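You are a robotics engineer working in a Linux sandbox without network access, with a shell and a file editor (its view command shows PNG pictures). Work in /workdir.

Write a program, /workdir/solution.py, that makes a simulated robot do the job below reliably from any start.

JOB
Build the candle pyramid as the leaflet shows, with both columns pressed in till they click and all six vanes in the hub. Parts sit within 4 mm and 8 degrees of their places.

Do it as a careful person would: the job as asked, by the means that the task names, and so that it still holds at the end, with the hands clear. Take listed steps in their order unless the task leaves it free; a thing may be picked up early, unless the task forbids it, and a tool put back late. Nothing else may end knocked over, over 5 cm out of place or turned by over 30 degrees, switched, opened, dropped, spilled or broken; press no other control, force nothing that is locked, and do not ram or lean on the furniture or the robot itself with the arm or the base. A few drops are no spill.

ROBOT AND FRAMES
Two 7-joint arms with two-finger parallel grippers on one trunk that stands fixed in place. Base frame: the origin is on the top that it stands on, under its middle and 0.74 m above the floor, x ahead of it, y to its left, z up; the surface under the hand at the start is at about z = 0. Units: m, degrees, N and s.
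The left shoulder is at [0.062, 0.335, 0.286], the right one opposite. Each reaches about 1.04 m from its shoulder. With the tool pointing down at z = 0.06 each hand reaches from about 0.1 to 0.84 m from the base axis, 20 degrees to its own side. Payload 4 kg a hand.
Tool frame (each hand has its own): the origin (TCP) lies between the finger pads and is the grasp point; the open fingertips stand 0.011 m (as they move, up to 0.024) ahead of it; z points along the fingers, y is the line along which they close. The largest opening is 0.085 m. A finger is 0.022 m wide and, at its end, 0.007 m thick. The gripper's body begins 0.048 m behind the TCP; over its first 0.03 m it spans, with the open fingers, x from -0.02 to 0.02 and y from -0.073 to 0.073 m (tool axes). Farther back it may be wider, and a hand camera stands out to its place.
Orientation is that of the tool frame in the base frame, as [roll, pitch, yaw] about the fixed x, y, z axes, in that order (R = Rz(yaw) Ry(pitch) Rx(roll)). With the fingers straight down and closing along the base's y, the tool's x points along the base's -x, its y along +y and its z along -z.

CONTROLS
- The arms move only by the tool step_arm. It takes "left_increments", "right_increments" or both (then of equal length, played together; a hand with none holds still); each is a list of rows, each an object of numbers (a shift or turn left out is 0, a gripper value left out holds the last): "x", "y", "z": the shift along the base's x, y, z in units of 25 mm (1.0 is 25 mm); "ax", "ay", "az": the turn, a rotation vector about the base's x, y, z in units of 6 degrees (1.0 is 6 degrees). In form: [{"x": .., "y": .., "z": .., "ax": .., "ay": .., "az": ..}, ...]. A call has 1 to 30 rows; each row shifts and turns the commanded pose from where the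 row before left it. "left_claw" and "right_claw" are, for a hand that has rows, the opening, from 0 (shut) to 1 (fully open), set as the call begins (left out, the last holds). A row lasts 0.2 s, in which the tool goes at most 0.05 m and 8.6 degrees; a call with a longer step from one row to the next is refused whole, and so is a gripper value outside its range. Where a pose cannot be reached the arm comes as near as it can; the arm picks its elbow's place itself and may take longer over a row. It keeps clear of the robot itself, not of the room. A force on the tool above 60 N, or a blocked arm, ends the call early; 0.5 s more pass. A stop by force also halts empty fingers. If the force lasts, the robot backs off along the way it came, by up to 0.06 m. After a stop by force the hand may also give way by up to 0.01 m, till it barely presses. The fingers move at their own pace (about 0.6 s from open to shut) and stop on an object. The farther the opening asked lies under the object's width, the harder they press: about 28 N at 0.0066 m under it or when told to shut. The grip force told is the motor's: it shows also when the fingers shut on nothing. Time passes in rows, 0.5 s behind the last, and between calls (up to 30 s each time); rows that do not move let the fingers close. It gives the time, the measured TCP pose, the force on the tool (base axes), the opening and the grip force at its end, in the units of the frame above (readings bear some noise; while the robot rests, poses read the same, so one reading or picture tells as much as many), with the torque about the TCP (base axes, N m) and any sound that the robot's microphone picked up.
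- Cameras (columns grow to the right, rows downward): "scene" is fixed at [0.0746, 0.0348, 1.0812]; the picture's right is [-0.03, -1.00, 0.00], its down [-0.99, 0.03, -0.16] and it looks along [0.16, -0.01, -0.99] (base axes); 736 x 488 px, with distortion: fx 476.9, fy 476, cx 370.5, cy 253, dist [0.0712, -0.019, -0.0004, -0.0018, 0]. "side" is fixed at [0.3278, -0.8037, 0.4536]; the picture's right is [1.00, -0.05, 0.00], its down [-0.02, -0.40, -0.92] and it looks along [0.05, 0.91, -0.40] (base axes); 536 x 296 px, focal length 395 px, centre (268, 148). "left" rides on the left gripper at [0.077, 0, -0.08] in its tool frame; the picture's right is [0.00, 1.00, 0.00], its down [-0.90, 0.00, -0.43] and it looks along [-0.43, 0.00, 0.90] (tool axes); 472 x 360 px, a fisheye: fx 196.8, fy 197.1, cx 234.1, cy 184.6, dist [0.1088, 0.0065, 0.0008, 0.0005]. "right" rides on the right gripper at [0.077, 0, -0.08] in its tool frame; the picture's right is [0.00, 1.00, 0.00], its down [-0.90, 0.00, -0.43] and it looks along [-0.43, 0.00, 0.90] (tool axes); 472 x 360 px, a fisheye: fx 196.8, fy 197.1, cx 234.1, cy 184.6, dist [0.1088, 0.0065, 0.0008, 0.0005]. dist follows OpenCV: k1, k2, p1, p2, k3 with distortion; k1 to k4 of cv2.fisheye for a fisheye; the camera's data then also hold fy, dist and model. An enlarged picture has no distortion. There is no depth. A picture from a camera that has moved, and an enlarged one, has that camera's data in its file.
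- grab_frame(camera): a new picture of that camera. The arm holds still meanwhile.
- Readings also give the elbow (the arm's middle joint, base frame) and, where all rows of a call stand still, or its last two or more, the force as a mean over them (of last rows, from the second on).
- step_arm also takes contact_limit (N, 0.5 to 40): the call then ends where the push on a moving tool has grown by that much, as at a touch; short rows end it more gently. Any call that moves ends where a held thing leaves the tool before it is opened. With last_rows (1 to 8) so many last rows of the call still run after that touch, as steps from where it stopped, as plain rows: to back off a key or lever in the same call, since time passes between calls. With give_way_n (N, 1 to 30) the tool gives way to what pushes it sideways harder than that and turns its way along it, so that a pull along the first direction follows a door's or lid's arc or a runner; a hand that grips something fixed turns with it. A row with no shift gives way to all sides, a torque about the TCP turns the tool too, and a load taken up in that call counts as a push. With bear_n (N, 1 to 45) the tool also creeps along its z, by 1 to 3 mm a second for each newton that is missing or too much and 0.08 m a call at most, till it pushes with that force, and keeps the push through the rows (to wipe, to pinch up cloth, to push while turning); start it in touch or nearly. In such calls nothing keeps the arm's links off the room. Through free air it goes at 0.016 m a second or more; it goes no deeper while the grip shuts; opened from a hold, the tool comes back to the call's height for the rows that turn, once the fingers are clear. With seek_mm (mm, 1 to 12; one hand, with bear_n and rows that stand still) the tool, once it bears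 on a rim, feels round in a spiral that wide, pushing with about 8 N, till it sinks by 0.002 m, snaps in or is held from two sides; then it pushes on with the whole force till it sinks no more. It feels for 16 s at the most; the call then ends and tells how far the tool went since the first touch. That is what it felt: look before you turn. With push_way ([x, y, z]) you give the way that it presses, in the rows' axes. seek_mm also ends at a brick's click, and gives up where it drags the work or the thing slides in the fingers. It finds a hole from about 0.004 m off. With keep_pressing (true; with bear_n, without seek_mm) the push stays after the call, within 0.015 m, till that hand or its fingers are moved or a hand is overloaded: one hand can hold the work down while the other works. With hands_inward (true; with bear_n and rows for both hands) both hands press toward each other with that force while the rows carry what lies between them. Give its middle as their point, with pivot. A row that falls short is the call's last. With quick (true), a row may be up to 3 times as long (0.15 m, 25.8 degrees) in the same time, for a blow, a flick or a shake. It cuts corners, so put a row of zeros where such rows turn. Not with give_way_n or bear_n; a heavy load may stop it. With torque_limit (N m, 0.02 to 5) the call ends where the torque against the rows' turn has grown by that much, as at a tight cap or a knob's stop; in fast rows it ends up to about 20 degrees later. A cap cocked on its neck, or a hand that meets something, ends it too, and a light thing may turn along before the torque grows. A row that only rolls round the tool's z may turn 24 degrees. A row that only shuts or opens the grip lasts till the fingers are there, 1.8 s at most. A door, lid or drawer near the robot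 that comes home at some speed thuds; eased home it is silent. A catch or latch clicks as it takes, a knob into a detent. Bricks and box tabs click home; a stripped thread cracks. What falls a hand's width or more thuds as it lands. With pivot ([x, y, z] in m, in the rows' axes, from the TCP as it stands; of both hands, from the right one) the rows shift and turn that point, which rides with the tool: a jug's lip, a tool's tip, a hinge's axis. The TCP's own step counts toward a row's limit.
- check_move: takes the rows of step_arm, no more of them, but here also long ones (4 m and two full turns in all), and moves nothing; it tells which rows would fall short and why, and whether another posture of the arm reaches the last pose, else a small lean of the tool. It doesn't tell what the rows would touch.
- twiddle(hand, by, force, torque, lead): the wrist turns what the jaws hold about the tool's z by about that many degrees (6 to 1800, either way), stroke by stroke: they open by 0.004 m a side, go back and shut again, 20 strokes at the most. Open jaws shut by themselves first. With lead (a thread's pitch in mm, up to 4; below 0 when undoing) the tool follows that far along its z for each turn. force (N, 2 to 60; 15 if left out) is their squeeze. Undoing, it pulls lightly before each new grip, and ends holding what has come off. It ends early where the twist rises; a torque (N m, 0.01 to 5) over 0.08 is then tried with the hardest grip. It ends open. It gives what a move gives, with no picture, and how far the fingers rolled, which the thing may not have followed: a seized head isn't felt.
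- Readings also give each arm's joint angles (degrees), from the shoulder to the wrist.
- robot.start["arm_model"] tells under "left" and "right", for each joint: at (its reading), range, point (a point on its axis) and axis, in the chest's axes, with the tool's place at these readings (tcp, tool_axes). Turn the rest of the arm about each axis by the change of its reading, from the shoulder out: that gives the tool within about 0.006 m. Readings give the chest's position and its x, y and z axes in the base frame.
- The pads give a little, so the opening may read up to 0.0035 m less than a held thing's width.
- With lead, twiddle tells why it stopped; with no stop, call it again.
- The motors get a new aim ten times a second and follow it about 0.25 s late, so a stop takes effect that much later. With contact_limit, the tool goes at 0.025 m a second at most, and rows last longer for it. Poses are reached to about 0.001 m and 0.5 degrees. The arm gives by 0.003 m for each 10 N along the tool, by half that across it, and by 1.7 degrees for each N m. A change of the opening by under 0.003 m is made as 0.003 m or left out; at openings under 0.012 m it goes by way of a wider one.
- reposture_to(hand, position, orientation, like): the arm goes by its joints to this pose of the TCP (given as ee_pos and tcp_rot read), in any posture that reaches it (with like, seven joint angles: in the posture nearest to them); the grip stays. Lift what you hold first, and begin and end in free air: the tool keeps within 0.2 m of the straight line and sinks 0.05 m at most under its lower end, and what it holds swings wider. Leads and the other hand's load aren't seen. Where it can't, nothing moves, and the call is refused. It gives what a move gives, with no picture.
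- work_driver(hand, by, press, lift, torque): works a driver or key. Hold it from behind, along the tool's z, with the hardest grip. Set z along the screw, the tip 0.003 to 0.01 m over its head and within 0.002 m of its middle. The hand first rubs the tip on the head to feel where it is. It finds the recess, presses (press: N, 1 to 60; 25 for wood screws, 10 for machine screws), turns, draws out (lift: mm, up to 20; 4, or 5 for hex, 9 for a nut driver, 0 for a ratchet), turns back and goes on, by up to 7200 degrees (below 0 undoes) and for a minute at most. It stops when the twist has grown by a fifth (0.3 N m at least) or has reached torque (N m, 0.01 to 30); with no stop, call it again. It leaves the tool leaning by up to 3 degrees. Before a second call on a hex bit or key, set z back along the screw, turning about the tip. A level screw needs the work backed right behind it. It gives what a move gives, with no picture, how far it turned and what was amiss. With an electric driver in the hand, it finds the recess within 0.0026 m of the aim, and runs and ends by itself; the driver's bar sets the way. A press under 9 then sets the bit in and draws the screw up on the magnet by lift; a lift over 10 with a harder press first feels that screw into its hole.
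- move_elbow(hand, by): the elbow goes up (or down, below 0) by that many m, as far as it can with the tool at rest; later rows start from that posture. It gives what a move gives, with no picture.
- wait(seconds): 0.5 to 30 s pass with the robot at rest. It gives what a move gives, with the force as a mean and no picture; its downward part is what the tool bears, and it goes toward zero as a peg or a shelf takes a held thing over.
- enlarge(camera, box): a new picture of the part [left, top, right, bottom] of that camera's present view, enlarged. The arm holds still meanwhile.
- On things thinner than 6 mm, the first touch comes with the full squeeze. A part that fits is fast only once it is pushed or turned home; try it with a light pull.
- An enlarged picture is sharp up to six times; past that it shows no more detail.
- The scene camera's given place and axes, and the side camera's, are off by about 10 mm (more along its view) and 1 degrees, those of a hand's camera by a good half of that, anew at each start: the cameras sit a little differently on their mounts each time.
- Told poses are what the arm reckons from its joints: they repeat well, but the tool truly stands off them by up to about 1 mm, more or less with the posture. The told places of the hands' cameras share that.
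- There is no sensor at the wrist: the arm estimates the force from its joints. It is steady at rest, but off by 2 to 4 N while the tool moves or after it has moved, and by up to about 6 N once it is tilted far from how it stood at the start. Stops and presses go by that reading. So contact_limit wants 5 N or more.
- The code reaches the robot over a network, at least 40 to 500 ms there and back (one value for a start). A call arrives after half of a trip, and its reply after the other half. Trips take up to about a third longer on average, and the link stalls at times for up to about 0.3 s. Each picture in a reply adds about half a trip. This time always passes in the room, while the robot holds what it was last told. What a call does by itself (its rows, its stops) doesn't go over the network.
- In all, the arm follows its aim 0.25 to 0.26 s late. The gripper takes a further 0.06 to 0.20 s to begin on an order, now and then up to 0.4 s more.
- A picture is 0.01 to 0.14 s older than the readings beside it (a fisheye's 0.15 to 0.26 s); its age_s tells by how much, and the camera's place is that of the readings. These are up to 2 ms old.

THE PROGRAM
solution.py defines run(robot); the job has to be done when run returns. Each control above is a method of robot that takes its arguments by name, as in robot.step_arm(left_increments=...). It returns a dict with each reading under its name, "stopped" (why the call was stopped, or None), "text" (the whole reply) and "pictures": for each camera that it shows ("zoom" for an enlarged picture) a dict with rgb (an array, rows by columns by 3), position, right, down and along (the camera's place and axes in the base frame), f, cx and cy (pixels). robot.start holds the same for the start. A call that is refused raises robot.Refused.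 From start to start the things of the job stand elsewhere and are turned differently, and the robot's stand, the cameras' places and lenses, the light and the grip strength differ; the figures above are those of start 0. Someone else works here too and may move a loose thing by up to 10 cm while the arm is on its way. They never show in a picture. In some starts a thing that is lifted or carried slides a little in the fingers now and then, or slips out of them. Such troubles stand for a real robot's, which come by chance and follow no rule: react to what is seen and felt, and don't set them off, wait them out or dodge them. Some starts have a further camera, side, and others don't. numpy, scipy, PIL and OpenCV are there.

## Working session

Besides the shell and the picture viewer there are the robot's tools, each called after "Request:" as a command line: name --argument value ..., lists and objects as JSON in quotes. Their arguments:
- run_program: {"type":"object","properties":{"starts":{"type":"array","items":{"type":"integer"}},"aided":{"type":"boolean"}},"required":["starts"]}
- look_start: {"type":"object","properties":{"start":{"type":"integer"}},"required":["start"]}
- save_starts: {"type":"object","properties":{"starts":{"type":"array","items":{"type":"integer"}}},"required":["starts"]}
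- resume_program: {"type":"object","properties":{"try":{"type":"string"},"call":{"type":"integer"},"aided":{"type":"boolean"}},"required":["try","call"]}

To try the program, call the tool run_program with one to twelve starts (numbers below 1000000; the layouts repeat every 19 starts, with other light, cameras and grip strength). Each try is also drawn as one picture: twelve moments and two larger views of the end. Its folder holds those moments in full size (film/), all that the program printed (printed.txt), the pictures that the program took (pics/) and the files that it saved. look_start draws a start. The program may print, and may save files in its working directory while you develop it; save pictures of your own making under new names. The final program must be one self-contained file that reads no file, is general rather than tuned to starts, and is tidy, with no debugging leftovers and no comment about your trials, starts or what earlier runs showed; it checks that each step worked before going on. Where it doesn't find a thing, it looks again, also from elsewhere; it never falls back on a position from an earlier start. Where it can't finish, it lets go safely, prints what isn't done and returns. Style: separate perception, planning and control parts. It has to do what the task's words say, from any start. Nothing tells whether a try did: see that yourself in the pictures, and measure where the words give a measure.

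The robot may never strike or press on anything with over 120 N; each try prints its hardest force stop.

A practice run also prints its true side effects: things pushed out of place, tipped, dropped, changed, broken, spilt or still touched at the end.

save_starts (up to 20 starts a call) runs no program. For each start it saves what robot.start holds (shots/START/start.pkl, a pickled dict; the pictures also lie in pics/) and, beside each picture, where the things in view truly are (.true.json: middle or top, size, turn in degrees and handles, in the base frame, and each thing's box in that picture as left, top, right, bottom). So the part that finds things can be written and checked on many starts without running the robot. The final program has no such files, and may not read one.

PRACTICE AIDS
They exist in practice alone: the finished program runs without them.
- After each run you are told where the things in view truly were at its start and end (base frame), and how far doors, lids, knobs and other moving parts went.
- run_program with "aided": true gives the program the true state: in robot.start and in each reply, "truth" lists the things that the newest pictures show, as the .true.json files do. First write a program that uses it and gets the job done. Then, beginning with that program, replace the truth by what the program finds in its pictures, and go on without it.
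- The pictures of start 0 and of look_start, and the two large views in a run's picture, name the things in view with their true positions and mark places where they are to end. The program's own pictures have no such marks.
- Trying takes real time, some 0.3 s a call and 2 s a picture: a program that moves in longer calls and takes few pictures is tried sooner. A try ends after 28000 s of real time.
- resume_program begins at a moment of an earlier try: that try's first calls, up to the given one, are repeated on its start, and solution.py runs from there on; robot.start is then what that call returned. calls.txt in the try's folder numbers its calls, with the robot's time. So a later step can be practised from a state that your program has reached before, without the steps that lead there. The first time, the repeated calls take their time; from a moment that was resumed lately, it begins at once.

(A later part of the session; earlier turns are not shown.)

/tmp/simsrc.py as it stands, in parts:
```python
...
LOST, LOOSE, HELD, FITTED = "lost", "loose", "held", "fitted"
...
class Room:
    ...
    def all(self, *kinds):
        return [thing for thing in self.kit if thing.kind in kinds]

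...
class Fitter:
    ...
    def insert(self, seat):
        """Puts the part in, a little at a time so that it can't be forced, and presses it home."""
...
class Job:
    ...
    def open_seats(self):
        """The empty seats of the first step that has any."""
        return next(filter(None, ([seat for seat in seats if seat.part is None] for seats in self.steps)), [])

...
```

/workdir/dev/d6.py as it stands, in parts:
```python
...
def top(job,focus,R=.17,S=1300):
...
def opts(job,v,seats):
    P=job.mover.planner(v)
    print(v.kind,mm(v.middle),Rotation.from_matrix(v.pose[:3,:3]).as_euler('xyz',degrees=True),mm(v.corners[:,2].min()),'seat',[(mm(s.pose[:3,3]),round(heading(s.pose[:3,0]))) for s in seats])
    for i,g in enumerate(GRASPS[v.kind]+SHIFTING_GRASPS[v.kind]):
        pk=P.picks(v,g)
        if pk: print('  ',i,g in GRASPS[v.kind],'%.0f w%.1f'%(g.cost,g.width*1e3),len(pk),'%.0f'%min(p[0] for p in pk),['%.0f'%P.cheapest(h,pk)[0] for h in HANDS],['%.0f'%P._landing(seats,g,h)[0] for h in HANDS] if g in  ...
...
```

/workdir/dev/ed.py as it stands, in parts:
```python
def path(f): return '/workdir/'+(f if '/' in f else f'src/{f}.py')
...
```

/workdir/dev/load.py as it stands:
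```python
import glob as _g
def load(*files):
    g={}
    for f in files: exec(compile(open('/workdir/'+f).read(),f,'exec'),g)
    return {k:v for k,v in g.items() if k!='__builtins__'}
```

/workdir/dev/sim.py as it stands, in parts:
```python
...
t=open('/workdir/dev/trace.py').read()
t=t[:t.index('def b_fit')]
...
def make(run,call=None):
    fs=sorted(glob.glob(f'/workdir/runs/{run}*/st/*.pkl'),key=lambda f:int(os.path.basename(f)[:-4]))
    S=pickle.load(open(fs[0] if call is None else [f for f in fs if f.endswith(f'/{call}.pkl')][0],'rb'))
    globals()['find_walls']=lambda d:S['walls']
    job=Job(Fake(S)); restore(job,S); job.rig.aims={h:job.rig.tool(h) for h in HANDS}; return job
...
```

Request:
run_program --starts '[50,53,54,55,56,39]'

```text
start 50: the program ran to its end; ended at 2084 s after 1004 calls; force stops 1, the hardest at 60 N; side effects: none; picture: runs/023_start50/film.png
truly, at the start (base frame, m): round pyramid base middle [0.332, 0.105, 0.015], turned -90.0 degrees; red column knob middle [0.206, 0.174, 0.009], turned -83.0 degrees; red column knob middle [0.341, -0.269, 0.009], turned 127.0 degrees; white turntable middle [0.16, -0.2, 0.095], turned 178.0 degrees; small toadstool middle [0.482, 0.108, 0.018], turned 34.0 degrees; small fir tree middle [0.175, 0.087, 0.027], turned 171.0 degrees; small fir tree middle [0.52, -0.167, 0.027], turned -4.0 degrees; red candle middle [0.364, -0.141, 0.034], turned -90.0 degrees; red candle middle [0.364, -0.196, 0.034], turned -90.0 degrees; red candle middle [0.424, -0.141, 0.034], turned -90.0 degrees; red candle middle [0.424, -0.196, 0.034], turned -90.0 degrees; cross bar middle [0.486, 0.215, 0.005], turned 102.0 degrees; red vane hub middle [0.115, -0.091, 0.011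], turned -33.0 degrees; wooden vane middle [0.137, 0.482, 0.007], turned 97.0 degrees; wooden vane middle [0.16, 0.244, 0.006], turned -43.0 degrees; wooden vane middle [0.322, 0.454, 0.007], turned 165.0 degrees
truly, at the end (base frame, m): round pyramid base middle [0.332, 0.106, 0.015], turned -90.0 degrees; red column knob middle [0.332, 0.041, 0.16], turned -158.0 degrees; red column knob middle [0.332, 0.17, 0.16], turned 10.0 degrees; white turntable middle [0.332, 0.106, 0.099], turned -91.0 degrees; small toadstool middle [0.308, 0.106, 0.044], turned -70.0 degrees; small fir tree middle [0.345, 0.127, 0.053], turned -79.0 degrees; small fir tree middle [0.344, 0.084, 0.053], turned -163.0 degrees; red candle middle [0.386, 0.061, 0.046], turned -153.0 degrees; red candle middle [0.279, 0.151, 0.046], turned -74.0 degrees; red candle middle [0.279, 0.061, 0.046], turned 169.0 degrees; red candle middle [0.386, 0.15, 0.046], turned -152.0 degrees; cross bar middle [0.332, 0.105, 0.146], turned 90.0 degrees; red vane hub middle [0.332, 0.106, 0.189], turned 15.0 degrees; wooden vane middle [0.391, 0.121, 0.2], turned 15.0 degrees; wooden vane middle [0.375, 0.063, 0.2], turned -45.0 degrees; wooden vane middle [0.29, 0.149, 0.2], turned 135.0 degrees

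start 53: the program ran to its end; ended at 2124 s after 895 calls; force stops 0; side effects: none; picture: runs/023_start53/film.png
truly, at the start (base frame, m): round pyramid base middle [0.332, 0.105, 0.015], turned -90.0 degrees; red column knob middle [0.125, -0.217, 0.009], turned 93.0 degrees; red column knob middle [0.11, -0.029, 0.009], turned 105.0 degrees; white turntable middle [0.581, -0.089, 0.095], turned -32.0 degrees; small toadstool middle [0.447, 0.153, 0.009], turned -48.0 degrees; small fir tree middle [0.203, 0.122, 0.027], turned 122.0 degrees; small fir tree middle [0.162, 0.011, 0.027], turned -60.0 degrees; red candle middle [0.384, -0.152, 0.034], turned -85.0 degrees; red candle middle [0.388, -0.207, 0.034], turned -85.0 degrees; red candle middle [0.443, -0.147, 0.034], turned -85.0 degrees; red candle middle [0.448, -0.202, 0.034], turned -85.0 degrees; cross bar middle [0.479, 0.108, 0.005], turned -87.0 degrees; red vane hub middle [0.181, -0.123, 0.011], turned -159.0 degrees; wooden vane middle [0.288, 0.448, 0.007], turned 136.0 degrees; wooden vane middle [0.506, 0.295, 0.007], turned -81.0 degrees; wooden vane middle [0.196, 0.222, 0.006], turned -114.0 degrees
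truly, at the end (base frame, m): round pyramid base middle [0.332, 0.105, 0.015], turned -90.0 degrees; red column knob middle [0.332, 0.17, 0.16], turned 83.0 degrees; red column knob middle [0.332, 0.042, 0.16], turned 63.0 degrees; white turntable middle [0.332, 0.105, 0.099], turned 30.0 degrees; small toadstool middle [0.307, 0.105, 0.044], turned 167.0 degrees; small fir tree middle [0.345, 0.127, 0.053], turned -114.0 degrees; small fir tree middle [0.344, 0.084, 0.053], turned -98.0 degrees; red candle middle [0.386, 0.06, 0.046], turned -149.0 degrees; red candle middle [0.279, 0.15, 0.046], turned -70.0 degrees; red candle middle [0.278, 0.061, 0.046], turned 162.0 degrees; red candle middle [0.386, 0.15, 0.046], turned -157.0 degrees; cross bar middle [0.332, 0.105, 0.146], turned -90.0 degrees; red vane hub middle [0.332, 0.105, 0.189], turned 63.0 degrees; wooden vane middle [0.393, 0.109, 0.2], turned 3.0 degrees; wooden vane middle [0.272, 0.102, 0.2], turned -177.0 degrees; wooden vane middle [0.305, 0.052, 0.2], turned -117.0 degrees

start 54: the program ran to its end; ended at 1640 s after 838 calls; force stops 0; side effects: none; picture: runs/023_start54/film.png
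truly, at the start (base frame, m): round pyramid base middle [0.282, -0.045, 0.015], turned -90.0 degrees; red column knob middle [0.111, -0.253, 0.009], turned -173.0 degrees; red column knob middle [0.149, -0.3, 0.009], turned 88.0 degrees; white turntable middle [0.403, -0.204, 0.099], turned -89.0 degrees; small toadstool middle [0.268, -0.403, 0.018], turned -112.0 degrees; small fir tree middle [0.486, -0.026, 0.018], turned 173.0 degrees; small fir tree middle [0.194, -0.25, 0.027], turned -145.0 degrees; red candle middle [0.342, -0.303, 0.034], turned -89.0 degrees; red candle middle [0.343, -0.358, 0.034], turned -89.0 degrees; red candle middle [0.402, -0.302, 0.034], turned -89.0 degrees; red candle middle [0.403, -0.357, 0.034], turned -89.0 degrees; cross bar middle [0.453, -0.044, 0.005], turned -83.0 degrees; red vane hub middle [0.066, -0.082, 0.011], turned -168.0 degrees; wooden vane middle [0.065, 0.197, 0.007], turned -157.0 degrees; wooden vane middle [0.107, 0.047, 0.007], turned -94.0 degrees; wooden vane middle [0.199, 0.104, 0.007], turned -31.0 degrees
truly, at the end (base frame, m): round pyramid base middle [0.282, -0.044, 0.015], turned -90.0 degrees; red column knob middle [0.111, -0.253, 0.009], turned -173.0 degrees; red column knob middle [0.149, -0.3, 0.009], turned 88.0 degrees; white turntable middle [0.282, -0.044, 0.099], turned 31.0 degrees; small toadstool middle [0.295, -0.065, 0.044], turned 157.0 degrees; small fir tree middle [0.258, -0.044, 0.053], turned -146.0 degrees; small fir tree middle [0.294, -0.022, 0.053], turned -105.0 degrees; red candle middle [0.336, -0.089, 0.046], turned -54.0 degrees; red candle middle [0.228, 0.001, 0.046], turned 85.0 degrees; red candle middle [0.336, 0.002, 0.046], turned 0.0 degrees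; red candle middle [0.229, -0.089, 0.046], turned 44.0 degrees; cross bar middle [0.458, -0.04, 0.005], turned -87.0 degrees; red vane hub middle [0.066, -0.082, 0.011], turned -168.0 degrees; wooden vane middle [0.065, 0.197, 0.007], turned -157.0 degrees; wooden vane middle [0.107, 0.047, 0.007], turned -94.0 degrees; wooden vane middle [0.199, 0.104, 0.007], turned -31.0 degrees

start 55: the program ran to its end; ended at 3046 s after 1125 calls; force stops 1, the hardest at 60 N; side effects: none; picture: runs/023_start55/film.png
truly, at the start (base frame, m): round pyramid base middle [0.334, 0.193, 0.015], turned -90.0 degrees; red column knob middle [0.402, -0.163, 0.009], turned 165.0 degrees; red column knob middle [0.218, 0.031, 0.009], turned 23.0 degrees; white turntable middle [0.548, -0.112, 0.095], turned 76.0 degrees; small toadstool middle [0.557, 0.004, 0.018], turned 105.0 degrees; small fir tree middle [0.149, -0.044, 0.027], turned 95.0 degrees; small fir tree middle [0.176, 0.141, 0.027], turned -128.0 degrees; red candle middle [0.392, -0.055, 0.034], turned -90.0 degrees; red candle middle [0.392, -0.11, 0.034], turned -90.0 degrees; red candle middle [0.452, -0.055, 0.034], turned -90.0 degrees; red candle middle [0.452, -0.11, 0.034], turned -90.0 degrees; cross bar middle [0.464, 0.19, 0.005], turned -92.0 degrees; red vane hub middle [0.157, -0.176, 0.011], turned 77.0 degrees; wooden vane middle [0.128, 0.473, 0.006], turned 145.0 degrees; wooden vane middle [0.171, 0.335, 0.006], turned -51.0 degrees; wooden vane middle [0.476, 0.475, 0.007], turned 80.0 degrees
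truly, at the end (base frame, m): round pyramid base middle [0.334, 0.195, 0.015], turned -90.0 degrees; red column knob middle [0.334, 0.259, 0.16], turned 130.0 degrees; red column knob middle [0.334, 0.131, 0.16], turned 65.0 degrees; white turntable middle [0.334, 0.195, 0.099], turned -149.0 degrees; small toadstool middle [0.322, 0.216, 0.044], turned 41.0 degrees; small fir tree middle [0.359, 0.195, 0.053], turned 77.0 degrees; small fir tree middle [0.322, 0.174, 0.052], turned 173.0 degrees; red candle middle [0.387, 0.15, 0.046], turned -58.0 degrees; red candle middle [0.28, 0.151, 0.046], turned 135.0 degrees; red candle middle [0.388, 0.24, 0.046], turned -15.0 degrees; red candle middle [0.281, 0.24, 0.046], turned -9.0 degrees; cross bar middle [0.334, 0.196, 0.146], turned -90.0 degrees; red vane hub middle [0.333, 0.195, 0.189], turned -3.0 degrees; wooden vane middle [0.202, -0.077, 0.006], turned -135.0 degrees; wooden vane middle [0.366, 0.245, 0.202], turned 57.0 degrees; wooden vane middle [0.305, 0.248, 0.2], turned 117.0 degrees

start 56: the program ran to its end; ended at 2166 s after 993 calls; force stops 0; side effects: none; picture: runs/023_start56/film.png
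truly, at the start (base frame, m): round pyramid base middle [0.326, -0.002, 0.015], turned -97.0 degrees; red column knob middle [0.181, -0.322, 0.009], turned -169.0 degrees; red column knob middle [0.155, -0.192, 0.009], turned 99.0 degrees; white turntable middle [0.541, -0.202, 0.095], turned 117.0 degrees; small toadstool middle [0.386, -0.365, 0.018], turned 110.0 degrees; small fir tree middle [0.528, -0.085, 0.008], turned 142.0 degrees; small fir tree middle [0.502, -0.322, 0.027], turned -141.0 degrees; red candle middle [0.392, -0.255, 0.034], turned -90.0 degrees; red candle middle [0.392, -0.31, 0.034], turned -90.0 degrees; red candle middle [0.452, -0.255, 0.034], turned -90.0 degrees; red candle middle [0.452, -0.31, 0.034], turned -90.0 degrees; cross bar middle [0.495, 0.034, 0.005], turned -78.0 degrees; red vane hub middle [0.17, 0.049, 0.011], turned 74.0 degrees; wooden vane middle [0.339, 0.158, 0.006], turned 133.0 degrees; wooden vane middle [0.351, 0.37, 0.007], turned 81.0 degrees; wooden vane middle [0.083, 0.191, 0.007], turned -154.0 degrees
truly, at the end (base frame, m): round pyramid base middle [0.326, 0.001, 0.015], turned -97.0 degrees; red column knob middle [0.333, 0.065, 0.16], turned -179.0 degrees; red column knob middle [0.318, -0.062, 0.16], turned 107.0 degrees; white turntable middle [0.326, 0.001, 0.099], turned 145.0 degrees; small toadstool middle [0.336, -0.021, 0.044], turned -34.0 degrees; small fir tree middle [0.301, 0.003, 0.053], turned 114.0 degrees; small fir tree middle [0.34, 0.021, 0.053], turned 109.0 degrees; red candle middle [0.267, -0.037, 0.046], turned 46.0 degrees; red candle middle [0.374, -0.05, 0.046], turned 108.0 degrees; red candle middle [0.278, 0.052, 0.046], turned -43.0 degrees; red candle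 middle [0.384, 0.04, 0.046], turned -39.0 degrees; cross bar middle [0.325, 0.001, 0.146], turned -97.0 degrees; red vane hub middle [0.326, 0.001, 0.189], turned 148.0 degrees; wooden vane middle [0.275, 0.033, 0.2], turned 148.0 degrees; wooden vane middle [0.328, 0.061, 0.2], turned 88.0 degrees; wooden vane middle [0.323, -0.059, 0.2], turned -92.0 degrees

start 39: the program ran to its end; ended at 1799 s after 909 calls; force stops 0; side effects: none; picture: runs/023_start39/film.png
truly, at the start (base frame, m): round pyramid base middle [0.261, 0.06, 0.015], turned 8.0 degrees; red column knob middle [0.222, -0.312, 0.009], turned 175.0 degrees; red column knob middle [0.178, -0.287, 0.009], turned -173.0 degrees; white turntable middle [0.571, -0.196, 0.095], turned 169.0 degrees; small toadstool middle [0.572, -0.106, 0.018], turned 120.0 degrees; small fir tree middle [0.506, -0.306, 0.027], turned -4.0 degrees; small fir tree middle [0.461, -0.021, 0.027], turned 104.0 degrees; red candle middle [0.376, -0.208, 0.034], turned -94.0 degrees; red candle middle [0.373, -0.263, 0.034], turned -94.0 degrees; red candle middle [0.436, -0.212, 0.034], turned -94.0 degrees; red candle middle [0.432, -0.267, 0.034], turned -94.0 degrees; cross bar middle [0.445, 0.106, 0.005], turned 117.0 degrees; red vane hub middle [0.117, -0.124, 0.011], turned -42.0 degrees; wooden vane middle [0.28, 0.332, 0.021], turned 90.0 degrees; wooden vane middle [0.263, 0.434, 0.006], turned -17.0 degrees; wooden vane middle [0.413, 0.401, 0.007], turned 33.0 degrees
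truly, at the end (base frame, m): round pyramid base middle [0.262, 0.059, 0.015], turned 9.0 degrees; red column knob middle [0.326, 0.069, 0.16], turned 88.0 degrees; red column knob middle [0.199, 0.05, 0.16], turned 158.0 degrees; white turntable middle [0.262, 0.059, 0.099], turned 10.0 degrees; small toadstool middle [0.239, 0.068, 0.044], turned 13.0 degrees; small fir tree middle [0.267, 0.035, 0.052], turned -142.0 degrees; small fir tree middle [0.281, 0.075, 0.053], turned -125.0 degrees; red candle middle [0.315, 0.013, 0.046], turned -111.0 degrees; red candle middle [0.209, 0.105, 0.046], turned 153.0 degrees; red candle middle [0.226, 0.0, 0.046], turned -130.0 degrees; red candle middle [0.299, 0.119, 0.046], turned -114.0 degrees; cross bar middle [0.262, 0.059, 0.146], turned -171.0 degrees; red vane hub middle [0.262, 0.059, 0.189], turned -22.0 degrees; wooden vane middle [0.254, 0.119, 0.2], turned 98.0 degrees; wooden vane middle [0.207, 0.081, 0.2], turned 158.0 degrees; wooden vane middle [0.271, -0.001, 0.2], turned -82.0 degrees
```

```bash
cd /workdir; python3 dev/sm.py 023
```

```text
023_start39: S49() colR colR turR treR !turL toaR !turL treR canR canR canR canR I417 barL knoR knoR hubL vanR 
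   [c578 the vane wasn't seen in its seat.] I624 vanL vanR vanL 
   [c687 the vane wasn't seen in its seat.] I738 vanL >vanL 
   [c768 reposture_to was refused: it found no way there; nothing moved.] S792() >vanL 
   [c792 the vane isn't where it was.] S801() >vanL S828() >vanL S850() vanL 
   [c850 the vane isn't where it was.] S863() vanL I907 
   The pyramid is built. 
   END real 2184 cpu 249 calls 909
023_start50: S49() colR colL turL toaL 
   [c147 the toadstool isn't where it was.] S162() treL 
   [c162 the tree isn't where it was.] S174() treR !turL treL !turL toaL canR canR canR canL I453 barL knoL knoR hubL vanL vanR vanL vanL 
   [c711 the fingers missed the vane.] S728() vanL >vanL S780() vanL >vanL S835() vanL {842 step_arm t=1650 stopped in row 1 (left hand): the force on the tool passed its limit at 60 N (the readings} 
   [c835 the vane and its seat weren't seen well.] I879 S886() >vanL S910() >vanL {922 step_arm t=1871 stopped in row 9 (left hand): the force on the tool changed by as much as was asked; the c} S931() >vanL 
   [c931 reposture_to was refused: it found no way there; nothing moved.] S955() vanL I1002 
   The pyramid is built. 
   END real 2399 cpu 239 calls 1004
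023_start53: S46() colR colL turR !turL treL !turL treL !turL >toaL 
   [c234 the toadstool isn't where it was.] I247 S254() toaR canR canR canR canL I447 barL knoR knoL hubL 
   [c567 the hub isn't where it was.] S583() hubR vanL vanL vanL vanR 
   [c710 the right hand found no way to the vane.] vanR vanL >vanL {803 step_arm t=1843 stopped in row 9 (left hand): the force on the tool changed by as much as was asked; the c} S813() >vanL 
   [c813 the vane isn't where it was.] S822() >vanL S846() vanR I893 
   The pyramid is built. 
   END real 2337 cpu 210 calls 895
023_start54: S49() colR colR turR treR !turR toaR !turR treL canR canR canR canR I427 >barR {436 step_arm t=847 stopped in row 5 (right hand): the held thing left the tool; the commanded pose is now the } 
   [c427 the right hand didn't arrive: stopped in row 5 (right hand): the held thing left the tool; ] S448() S480() 
   [c427 no bar could be taken.] I493 S523() 
   [c427 no bar could be taken.] I542 S574() 
   [c427 no bar could be taken.] I590 S620() 
   [c427 no bar could be taken.] I633 S664() 
   [c427 no bar could be taken.] I676 S709() 
   [c427 no bar could be taken.] I721 S751() 
   [c427 no bar could be taken.] I763 S793() 
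   [c427 no bar could be taken.] I806 S836() 
   [c427 no bar could be taken.] 
   Not fitted: 1 bar, 2 knob, 1 hub, 6 vane 
   END real 1731 cpu 259 calls 838
023_start55: S50() colL colL turL !turL treL !turL toaL !turL treL canL canL canR canR I429 barL knoL knoL hubL {559 step_arm t=1286 stopped in row 10 (left hand): the held thing left the tool; the commanded pose is now the} 
   [c548 the left hand didn't arrive: stopped in row 10 (left hand): the held thing left the tool; t] S571() hubL 
   [c571 the hub isn't where it was.] S590() hubR vanL >vanR {668 step_arm t=1570 stopped in row 7 (right hand): the held thing left the tool; the commanded pose is now the} 
   [c657 the vane isn't in the fingers.] S684() >vanR S708() vanL vanL vanL {786 step_arm t=1898 stopped in row 1 (left hand): the force on the tool passed its limit at 60 N (the readings} 
   [c778 the fingers missed the vane.] S795() vanL >vanR S848() vanL >vanL 
   [c880 the fingers missed the vane.] S900() >vanL 
   [c900 the fingers missed the vane.] S918() S952() 
   [c900 no vane could be taken.] UNBOOK-vane I964 S972(vane) S1002() >vanL 
   [c1002 the fingers missed the vane.] S1022() >vanR 
   [c1022 the right hand found no way to the vane.] >vanR 
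   [c1024 the right hand found no way to the vane.] >vanL 
   [c1026 the fingers missed the vane.] S1045() >vanR 
   [c1045 the right hand found no way to the vane.] >vanR 
   [c1047 the right hand found no way to the vane.] >vanL {1064 step_arm t=2892 stopped in row 9 (left hand): the force on the tool changed by as much as was asked; the } S1073() vanL 
   [c1073 the vane and its seat weren't seen well.] 
   Not fitted: 2 vane 
   END real 3373 cpu 591 calls 1125
023_start56: S46() colR colR turR {123 step_arm t=268 stopped in row 5 (right hand): the held thing left the tool; the commanded pose is now the } 
   [c114 the right hand didn't arrive: stopped in row 5 (right hand): the held thing left the tool; ] S132() turL treR !turL toaR !turL >treR S277() >treL {293 step_arm t=661 stopped in row 18 (left hand): the arm was blocked (upper arm on something outside); the co} {294 step_arm t=664 None ['the left upper arm leant on something, up to 13 N']} 
   [c277 the left hand didn't arrive: stopped in row 18 (left hand): the arm was blocked (upper arm ] S329() 
   [c277 no tree or toadstool could be taken.] I345 treR 
   [c345 reposture_to was refused: it found no way there; nothing moved.] S375() >treL S400() treR canR canR canR canR I586 barL knoL knoR hubR 
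   [c717 the hub isn't where it was.] S731() hubL vanL {773 step_arm t=1706 stopped in row 4 (left hand): the held thing left the tool; the commanded pose is now the } 
   [c765 the vane isn't in the fingers.] S781() vanL vanR vanR vanR vanL vanL I991 
   The pyramid is built. 
   END real 2453 cpu 194 calls 993
```

```bash
cd /workdir/dev; grep -A8 "PLAN.*bar" ../runs/023_start54/dev.txt | cut -c1-220; ls ../runs/023_start54/st | sort -n | tr '\n' ' '; cat > /tmp/q1.py <<'E'
import sys; sys.path.insert(0,'/workdir/dev')
from d6 import *
ims=[]
for c in (427,448):
    job=make('023_start54',c)
    seats=job.open_seats()
    for v in [t for t in job.room.all('bar') if t.state==LOOSE]:
        opts(job,v,seats); ims.append(top(job,v,.22,1400))
cv2.imwrite('/workdir/view/a.png',np.hstack(ims))
E
python3 /tmp/q1.py
```

```text
PLAN t825 c427 bar [452.6 -44.3   4.8] lean 0 right Spot cost 49/211 tilt 0 side -83 cpu 75
 confirm 1.00 [-0.4 -0.1 -0. ] 0.1 pic 114
 picked t845 c435 opening 23.9
  >> call 436 step_arm t=847 stopped in row 5 (right hand): the held thing left the tool; the commanded pose is now the measured one ['stopped in row 5 (right hand): the held thing left the tool; the commanded pose is no
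 LOSE bar held [449.2 -44.4  34.3]
Setback: the right hand didn't arrive: stopped in row 5 (right hand): the held thing left the tool; the commanded pose is now the measured one.
SURVEY t872 c448 lost [] ba90 ho90 ra97 tu85 hu96 ba80 co86 co88 va94 va91 va91 va91 va89 va88 ca96 ca96 ca91 ca97 tr75 tr82 to89 kn90 kn87 cpu 77
SURVEY t921 c480 lost [] ba90 ho90 ra97 tu85 hu96 ba80 co86 co88 va94 va91 va91 va91 va89 va88 ca96 ca96 ca91 ca97 tr75 tr82 to89 kn90 kn87 cpu 90
Setback: no bar could be taken.
49.pkl 88.pkl 121.pkl 152.pkl 179.pkl 217.pkl 261.pkl 299.pkl 336.pkl 375.pkl 409.pkl 427.pkl 439.pkl 448.pkl 480.pkl 493.pkl 523.pkl 542.pkl 574.pkl 590.pkl 620.pkl 633.pkl 664.pkl 676.pkl 709.pkl 721.pkl 751.pkl 763.pkl 793.pkl 806.pkl bar [452.6 -44.3   4.8] [-0.021  0.074 96.621] -0.3 seat [(array([281.5, -43.9, 141.7]), 90)]
   12 False 49 w24.0 1 121 ['132', '128'] 
   18 False 49 w24.0 1 121 ['128', '132'] 
   24 False 76 w24.0 1 112 ['123', '119'] 
   26 False 92 w24.0 1 100 ['116', '155'] 
   30 False 76 w24.0 1 112 ['119', '123'] 
   31 False 92 w24.0 1 100 ['105', '155'] 
bar [457.3 -39.4   4.9] [ 0.001 -0.023 93.042] -0.1 seat [(array([281.5, -43.9, 141.7]), 90)]
```

View /workdir/view/a.png

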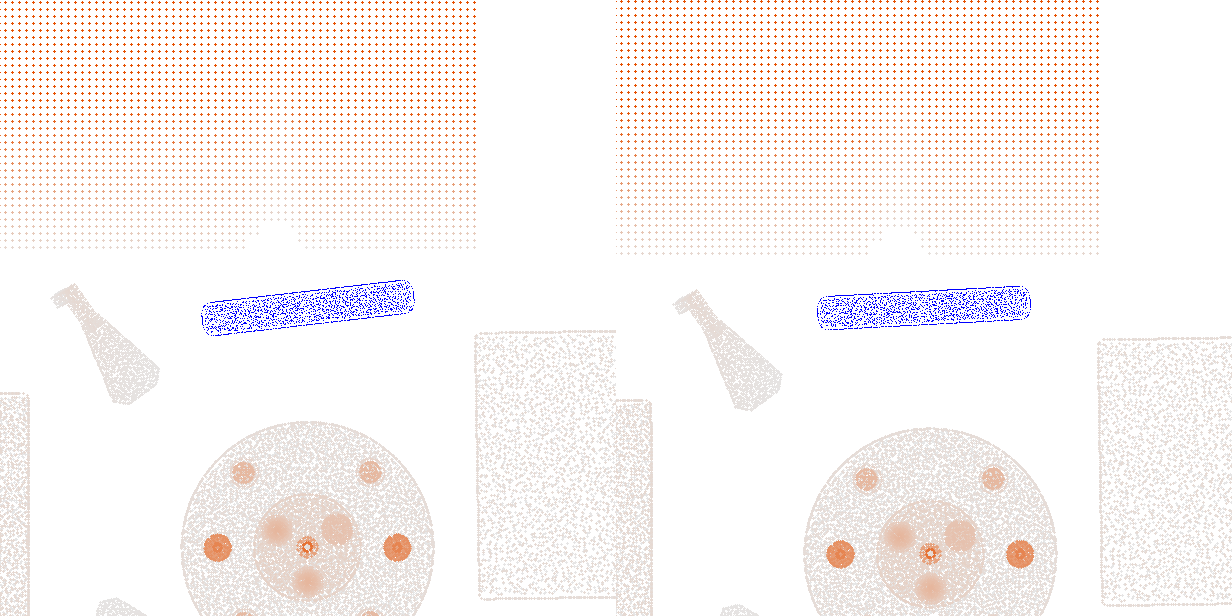

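View /workdir/runs/023_start54/film.png

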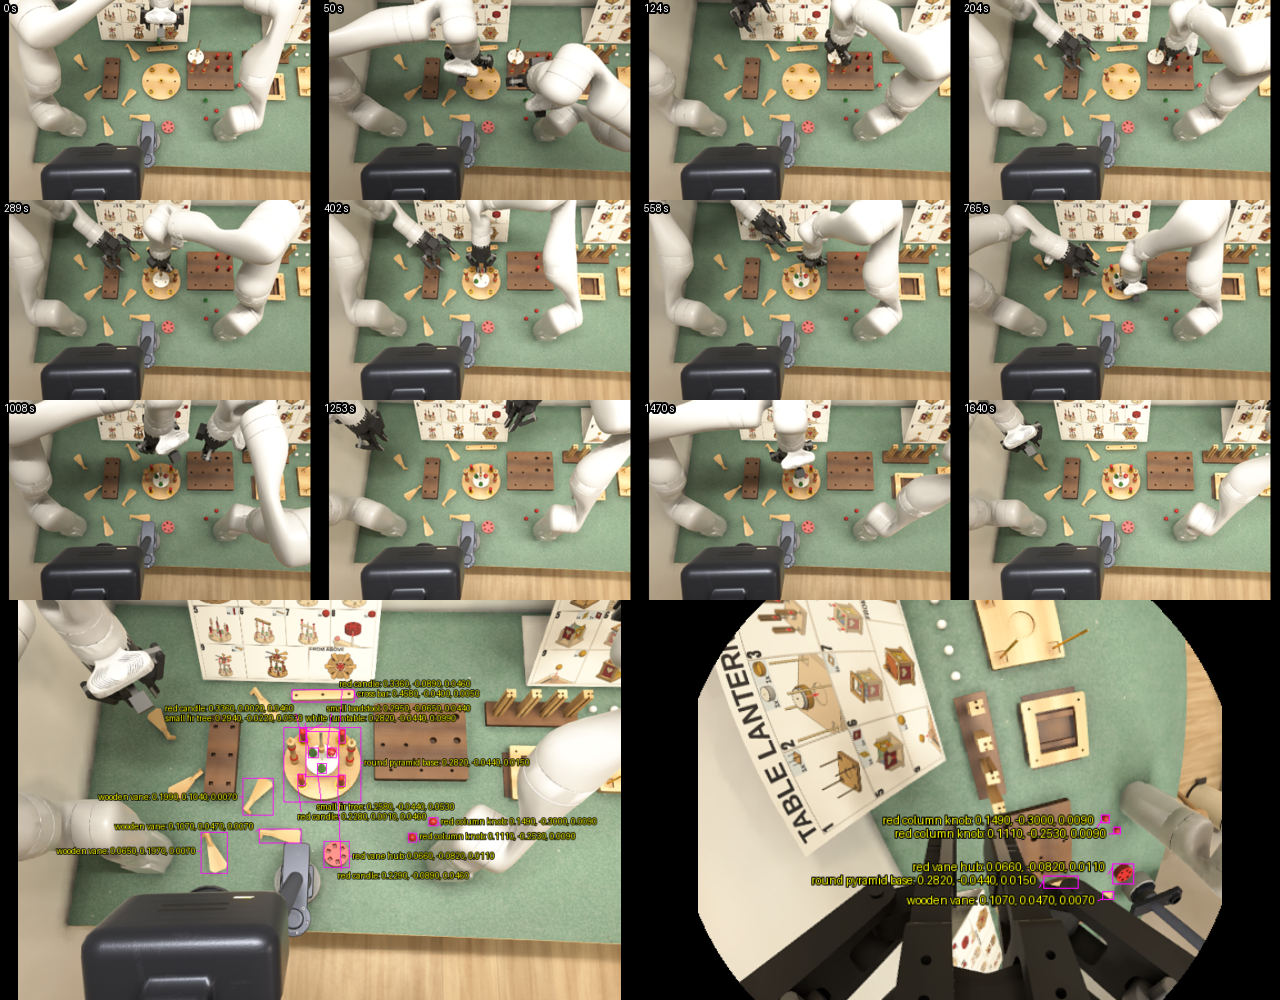

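```bash
cd /workdir/dev; awk '/PLAN.*vane/{f=1} f' ../runs/023_start55/dev.txt | grep -v "^  press\|^ meas\|^    \|^ park\|^ watch\|^ entered" | cut -c1-170 | sed 's/^\(SURVEY[^]]*\]\).*\(va.*va[0-9]*\).*/\1/' 
```

```text
PLAN t1454 c625 vane [411.2 378.   21. ] lean 5 left Seat cost 6/81 tilt 5 side 90 cpu 102
 confirm 0.90 [-0.1  0.   0. ] 0.5 pic 163
 picked t1472 c633 opening 8.1
 inserted t1520 c653 clicked False off [-0.6 -0.  -0. ] F [ 1.9 -0.7  3.6]

PLAN t1525 c657 vane [149.8 253.8   7.7] lean 37 right Spot cost 40/247 tilt 33 side -13 cpu 121
 confirm 0.91 [ 0.4 -1.3 -0.2] 1.9 pic 171
  >> call 668 step_arm t=1570 stopped in row 7 (right hand): the held thing left the tool; the commanded pose is now the measured one ['stopped in row 7 (right hand): the
 LOSE vane held [151.2 253.   37. ]
Setback: the vane isn't in the fingers.
SURVEY t1612 c684 lost []

PLAN t1612 c684 vane [152.7 255.5  11.9] lean 86 right Spot cost 60/280 tilt 16 side -20 cpu 154
 confirm 0.82 [-0.2 -0.8 -0.1] 2.2 pic 175
 picked t1666 c693 opening 10.0
 LOSE vane held [179.6  -0.4  11.3]
SURVEY t1712 c708 lost []

PLAN t1712 c708 vane [171.1 336.    6.9] lean 31 left Seat cost 18/124 tilt 36 side 124 cpu 158
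 confirm 0.81 [ 0.2 -0.7  0. ] 1.0 pic 180
 picked t1735 c718 opening 8.1
 inserted t1786 c739 clicked False off [-0.5 -0.5 -1. ] F [1.6 0.7 0.6]

PLAN t1791 c743 vane [475.2 475.5   7.1] lean 39 left Seat cost 10/178 tilt 10 side -100 cpu 163
 confirm 0.80 [-0.2 -0.2 -0. ] 0.6 pic 188
 picked t1818 c754 opening 8.1
 inserted t1871 c774 clicked False off [ 0.5 -0.5 -0.3] F [0.6 0.5 0.7]

PLAN t1875 c778 vane [318.2 571.5   7.4] lean 39 left Seat cost 10/140 tilt 11 side -180 cpu 167
 confirm 0.78 [ 0.4 -0.6  0. ] 1.3 pic 196
  >> call 786 step_arm t=1898 stopped in row 1 (left hand): the force on the tool passed its limit at 60 N (the readings are from after the stop); the commanded pose is n
 LOSE vane loose [320.7 577.4  11.7]
Setback: the fingers missed the vane.
SURVEY t1922 c795 lost []

PLAN t1922 c795 vane [319.3 565.8   6.6] lean 32 left Seat cost 6/146 tilt 13 side -177 cpu 170
 confirm 0.80 [0.  0.1 0. ] 0.4 pic 200
 picked t1948 c805 opening 8.1
 inserted t1981 c823 clicked False off [-0.1  0.1 -0.4] F [1.9 0.3 1.7]

PLAN t1986 c827 vane [178.3  -0.3  11.8] lean 86 right Spot cost 40/223 tilt 10 side 135 cpu 188
 confirm 0.75 [ 0.5  0.5 -0.1] 2.4 pic 208
 picked t2022 c835 opening 10.0
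 LOSE vane held [ 199.8 -140.3    9.5]
SURVEY t2058 c848 lost []

PLAN t2058 c848 vane [ 201.3 -138.     7.5] lean 36 left Seat cost 18/141 tilt 28 side -93 cpu 192
 confirm 0.82 [0.7 0.4 0. ] 2.7 pic 213
 picked t2092 c859 opening 8.4
 inserted t2128 c876 clicked False off [ 0.3  0.  -0.1] F [0.9 0.3 2.4]

PLAN t2133 c880 vane [127.5 473.3   6.9] lean 31 left Spot cost 36/203 tilt 55 side -44 cpu 211
 confirm 0.95 [ 0.5 -1.2  0.1] 0.9 pic 221
 LOSE vane loose [127.7 471.    6. ]
Setback: the fingers missed the vane.
SURVEY t2205 c900 lost []

PLAN t2205 c900 vane [128.  472.2   6.9] lean 31 left Spot cost 46/229 tilt 57 side -53 cpu 232
 confirm 0.95 [ 0.3 -0.1  0. ] 0.8 pic 225
 LOSE vane loose [127.9 471.8   7. ]
Setback: the fingers missed the vane.
SURVEY t2275 c918 lost []
 LOSE vane loose [127.7 474.5  11.6]
SURVEY t2369 c952 lost []
Setback: no vane could be taken.
 LOSE vane fitted [391.5 191.4 203. ]
INSPECT t2420 c964 pics 253 .. 256 cpu 307
SURVEY t2447 c972 lost ['vane']
SURVEY t2494 c1002 lost []

PLAN t2494 c1002 vane [127.9 474.    6.6] lean 31 left Spot cost 36/272 tilt 56 side -46 cpu 350
 confirm 0.95 [ 0.8 -1.3  0.1] 1.3 pic 284
 LOSE vane loose [127.8 471.5   6. ]
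Setback: the fingers missed the vane.
SURVEY t2586 c1022 lost []

PLAN t2586 c1022 vane [128.2 472.7   6.8] lean 30 right Spot cost 36/258 tilt 35 side -36 cpu 383
Setback: the right hand found no way to the vane.

PLAN t2626 c1024 vane [128.2 472.7   6.8] lean 30 right Spot cost 46/287 tilt 35 side -36 cpu 422
Setback: the right hand found no way to the vane.

PLAN t2663 c1026 vane [128.2 472.7   6.8] lean 30 left Spot cost 46/315 tilt 55 side -44 cpu 464
 confirm 0.95 [ 0.6 -0.2  0. ] 1.5 pic 288
 LOSE vane loose [127.5 470.9   6.8]
Setback: the fingers missed the vane.
SURVEY t2744 c1045 lost []

PLAN t2744 c1045 vane [128.1 473.    7.2] lean 31 right Spot cost 36/336 tilt 35 side -36 cpu 496
Setback: the right hand found no way to the vane.

PLAN t2783 c1047 vane [128.1 473.    7.2] lean 31 right Spot cost 46/368 tilt 35 side -36 cpu 538
Setback: the right hand found no way to the vane.

PLAN t2820 c1049 vane [128.1 473.    7.2] lean 31 left Spot cost 10/369 tilt 30 side -36 cpu 578
 confirm 0.84 [-0.1  0.3 -0. ] 0.9 pic 292
 picked t2870 c1057 opening 10.5
  >> call 1064 step_arm t=2892 stopped in row 9 (left hand): the force on the tool changed by as much as was asked; the commanded pose now lies on the row's line, as far 
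 LOSE vane held [199.9 -79.7  12. ]
SURVEY t2917 c1073 lost []

PLAN t2917 c1073 vane [197.2 -79.4   7.5] lean 38 left Seat cost 10/240 tilt 24 side -88 cpu 583
 confirm 0.74 [0.8 0.7 0.1] 1.5 pic 297
 picked t2950 c1085 opening 8.1
 LOSE vane held [201.9 -79.2  15.8]
Setback: the vane and its seat weren't seen well.
Not fitted: 2 vane
END real 3373 cpu 591 calls 1125
```

View /workdir/runs/023_start55/film.png

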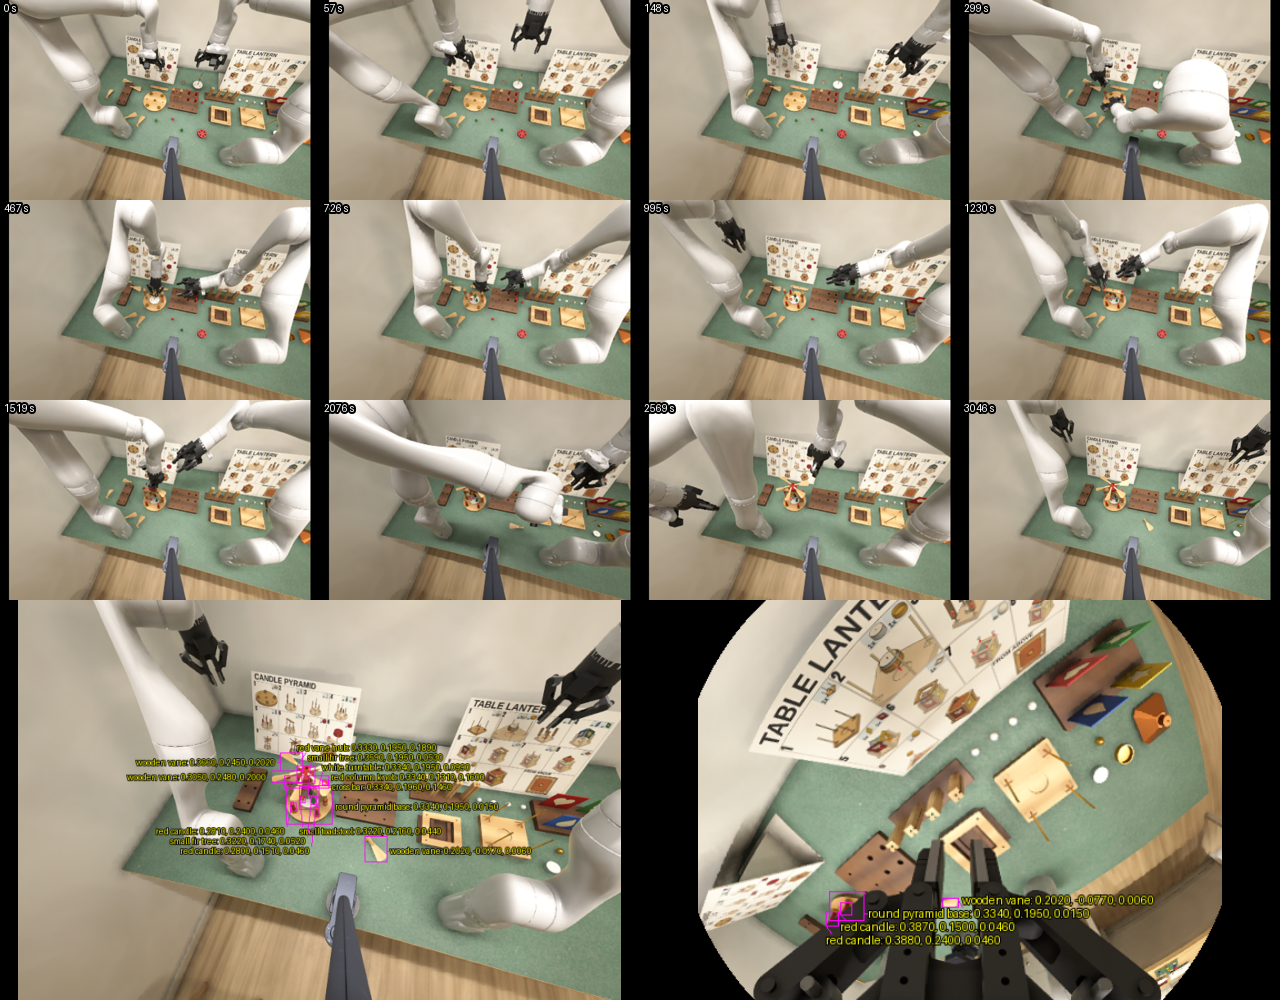

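```bash
cd /workdir/runs; for s in 39 50 53 55 56; do echo "== $s"; grep -B4 -A4 "isn't where it was" 023_start$s/dev.txt | grep "^PLAN\|confirm" | cut -c1-130; done
```

```text
== 39
PLAN t1445 c792 vane [364.8 418.5  12.2] lean 91 left Spot cost 60/169 tilt 14 side 38 cpu 185
 confirm 0.52 [0. 0. 0.] 0.0 pic 207
PLAN t1489 c801 vane [365.2 418.1  11.5] lean 85 left Spot cost 20/202 tilt 16 side -143 cpu 213
 confirm 0.85 [ 0.2  0.9 -0. ] 3.4 pic 211
PLAN t1661 c850 vane [359.6 418.7  11.7] lean 8 left Seat cost 18/151 tilt 18 side -176 cpu 233
 confirm 0.32 [0. 0. 0.] 0.0 pic 221
PLAN t1696 c863 vane [360.9 418.6   6.8] lean 30 left Seat cost 10/210 tilt 12 side -174 cpu 236
 confirm 0.79 [ 0.3  0.5 -0. ] 1.1 pic 225
== 50
PLAN t289 c147 toadstool [481.7 108.   17.5] lean 0 left Seat cost 0/40 tilt 25 side 107 cpu 38
 confirm 0.00 [0. 0. 0.] 0.0 pic 52
PLAN t325 c162 tree [174.5  87.   26.6] lean 0 left Seat cost 0/73 tilt 25 side -41 cpu 42
 confirm 0.57 [0. 0. 0.] 0.0 pic 56
PLAN t359 c174 tree [174.2  87.5  26.6] lean 0 right Seat cost 0/88 tilt 25 side -50 cpu 46
 confirm 0.73 [-0.3 -0.7 -0.1] 0.7 pic 60
== 53
PLAN t538 c234 toadstool [447.4 153.6   9.2] lean 82 left Spot cost 0/76 tilt 8 side 3 cpu 57
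 confirm 0.54 [0. 0. 0.] 0.0 pic 71
PLAN t1269 c567 hub [ 181.  -121.8   10.6] lean 0 left Seat cost 0/77 tilt 0 side -100 cpu 101
 confirm 0.61 [0. 0. 0.] 0.0 pic 157
PLAN t1324 c583 hub [ 181.  -122.    10.9] lean 0 right Seat cost 12/70 tilt 15 side 65 cpu 105
PLAN t1872 c813 vane [167.3 -95.6  11.8] lean 86 left Spot cost 10/273 tilt 9 side -101 cpu 176
 confirm 0.62 [0. 0. 0.] 0.0 pic 214
PLAN t1910 c822 vane [166.6 -95.8  11.1] lean 86 left Spot cost 40/270 tilt 9 side 79 cpu 193
 confirm 0.78 [-0.5  1.2 -0. ] 3.0 pic 218
== 55
PLAN t1324 c571 hub [198.6 -34.4  11.1] lean 0 left Seat cost 0/61 tilt 0 side 13 cpu 95
 confirm 0.65 [0. 0. 0.] 0.0 pic 151
PLAN t1381 c590 hub [198.4 -34.7  11. ] lean 0 right Seat cost 12/87 tilt 15 side 178 cpu 99
== 56
PLAN t1575 c717 hub [169.6  49.   10.9] lean 0 right Seat cost 0/37 tilt 0 side 14 cpu 147
 confirm 0.50 [0. 0. 0.] 0.0 pic 199
PLAN t1616 c731 hub [169.8  48.9  11.1] lean 0 left Seat cost 0/53 tilt 0 side 148 cpu 151
```

```bash
cd /workdir/dev; cat show.py; cat lg.py
```

```text
"""show.py RUN i j k ...: logged pictures with the fitted shapes drawn in"""
from lg import *
def getpic(run,i):
    p=pickle.load(open(glob.glob(f'/workdir/runs/{run}*/lg/{i}.pkl')[0],'rb')); p['rgb']=cv2.imdecode(p['rgb'],1); return topic(p)
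def drawn(P,scale=1.3,shown=None):
    p=P.rec; shown=shown or p.get('shown',[]); al=[(SHAPES[k],T) for k,T in shown+p.get('others',[])]
    ss=[Sighting(P,SHAPES[k],[T],[b for b in al if b[1] is not T]) for k,T in shown]
    if ss: fit(ss,[P.wobble],0,(3,2.5))
    im=overlay(P,ss,scale); cv2.putText(im,' '.join('%s %.2f(%d)'%(s.shape.name[:3],s.support,len(s.points)) for s in ss),(4,16),0,.5,(0,255,255),1); return im
if __name__=='__main__':
    ims=[drawn(getpic(sys.argv[1],i)) for i in sys.argv[2:]]; mont(ims,min(3,len(ims)),'/workdir/view/a.png')
import pickle,sys,glob
from load import load
globals().update(load(*sorted(f[9:] for f in glob.glob('/workdir/src/*.py')),'dev/tools.py'))
def getlog(run):
    D=pickle.load(open(f'/workdir/runs/{run}/log.pkl','rb'))
    for p in D[0]: p['rgb']=cv2.imdecode(p['rgb'],1)
    return D
ARMS={}
def topic(p,lens=None,shift=.25,twist=.04):
    if not ARMS:
        st=pickle.load(open('/workdir/shots/0/start.pkl','rb')); ARMS.update({h:Arm(st['arm_model'][h],np.array(st['chest position'])) for h in HANDS})
    class R:
        arms=ARMS; tool=lambda s,h:p['T'][h]; joints=lambda s,h:p['q'][h]; opening=lambda s,h:p['opening'][h]
    P=Picture(p,[Unknown(np.eye(4),shift,twist),p['lens'] if lens is None else lens,inverse(p['T'][p['hand']])],p['hand'],Rig.cover(R(),p['hand'])); P.rec=p; P.rgb=p['rgb']; return P
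import json
RUNS={2:'010_start2',**{k:f'011_start{k}' for k in (5,6,8,10,11,16,18)}}
NAMES={'base':'base','knob':'knob','turntable':'turntable','toadstool':'toadstool','tree':'tree','candle':'candle','bar':'bar','hub':'hub','wooden vane':'vane'}
def truth(k):
    out=[]
    for f in glob.glob(f'/workdir/shots/{k%19}/pics/*.true.json'):
        for t in json.load(open(f))['things']:
            kind=[v for n,v in NAMES.items() if n in t['name']][0]
            if not any(norm(np.array(t['centre'])-o[1])<.002 for o in out): out.append((kind,np.array(t['centre']),t['yaw'],t['tilt']))
    return out
```

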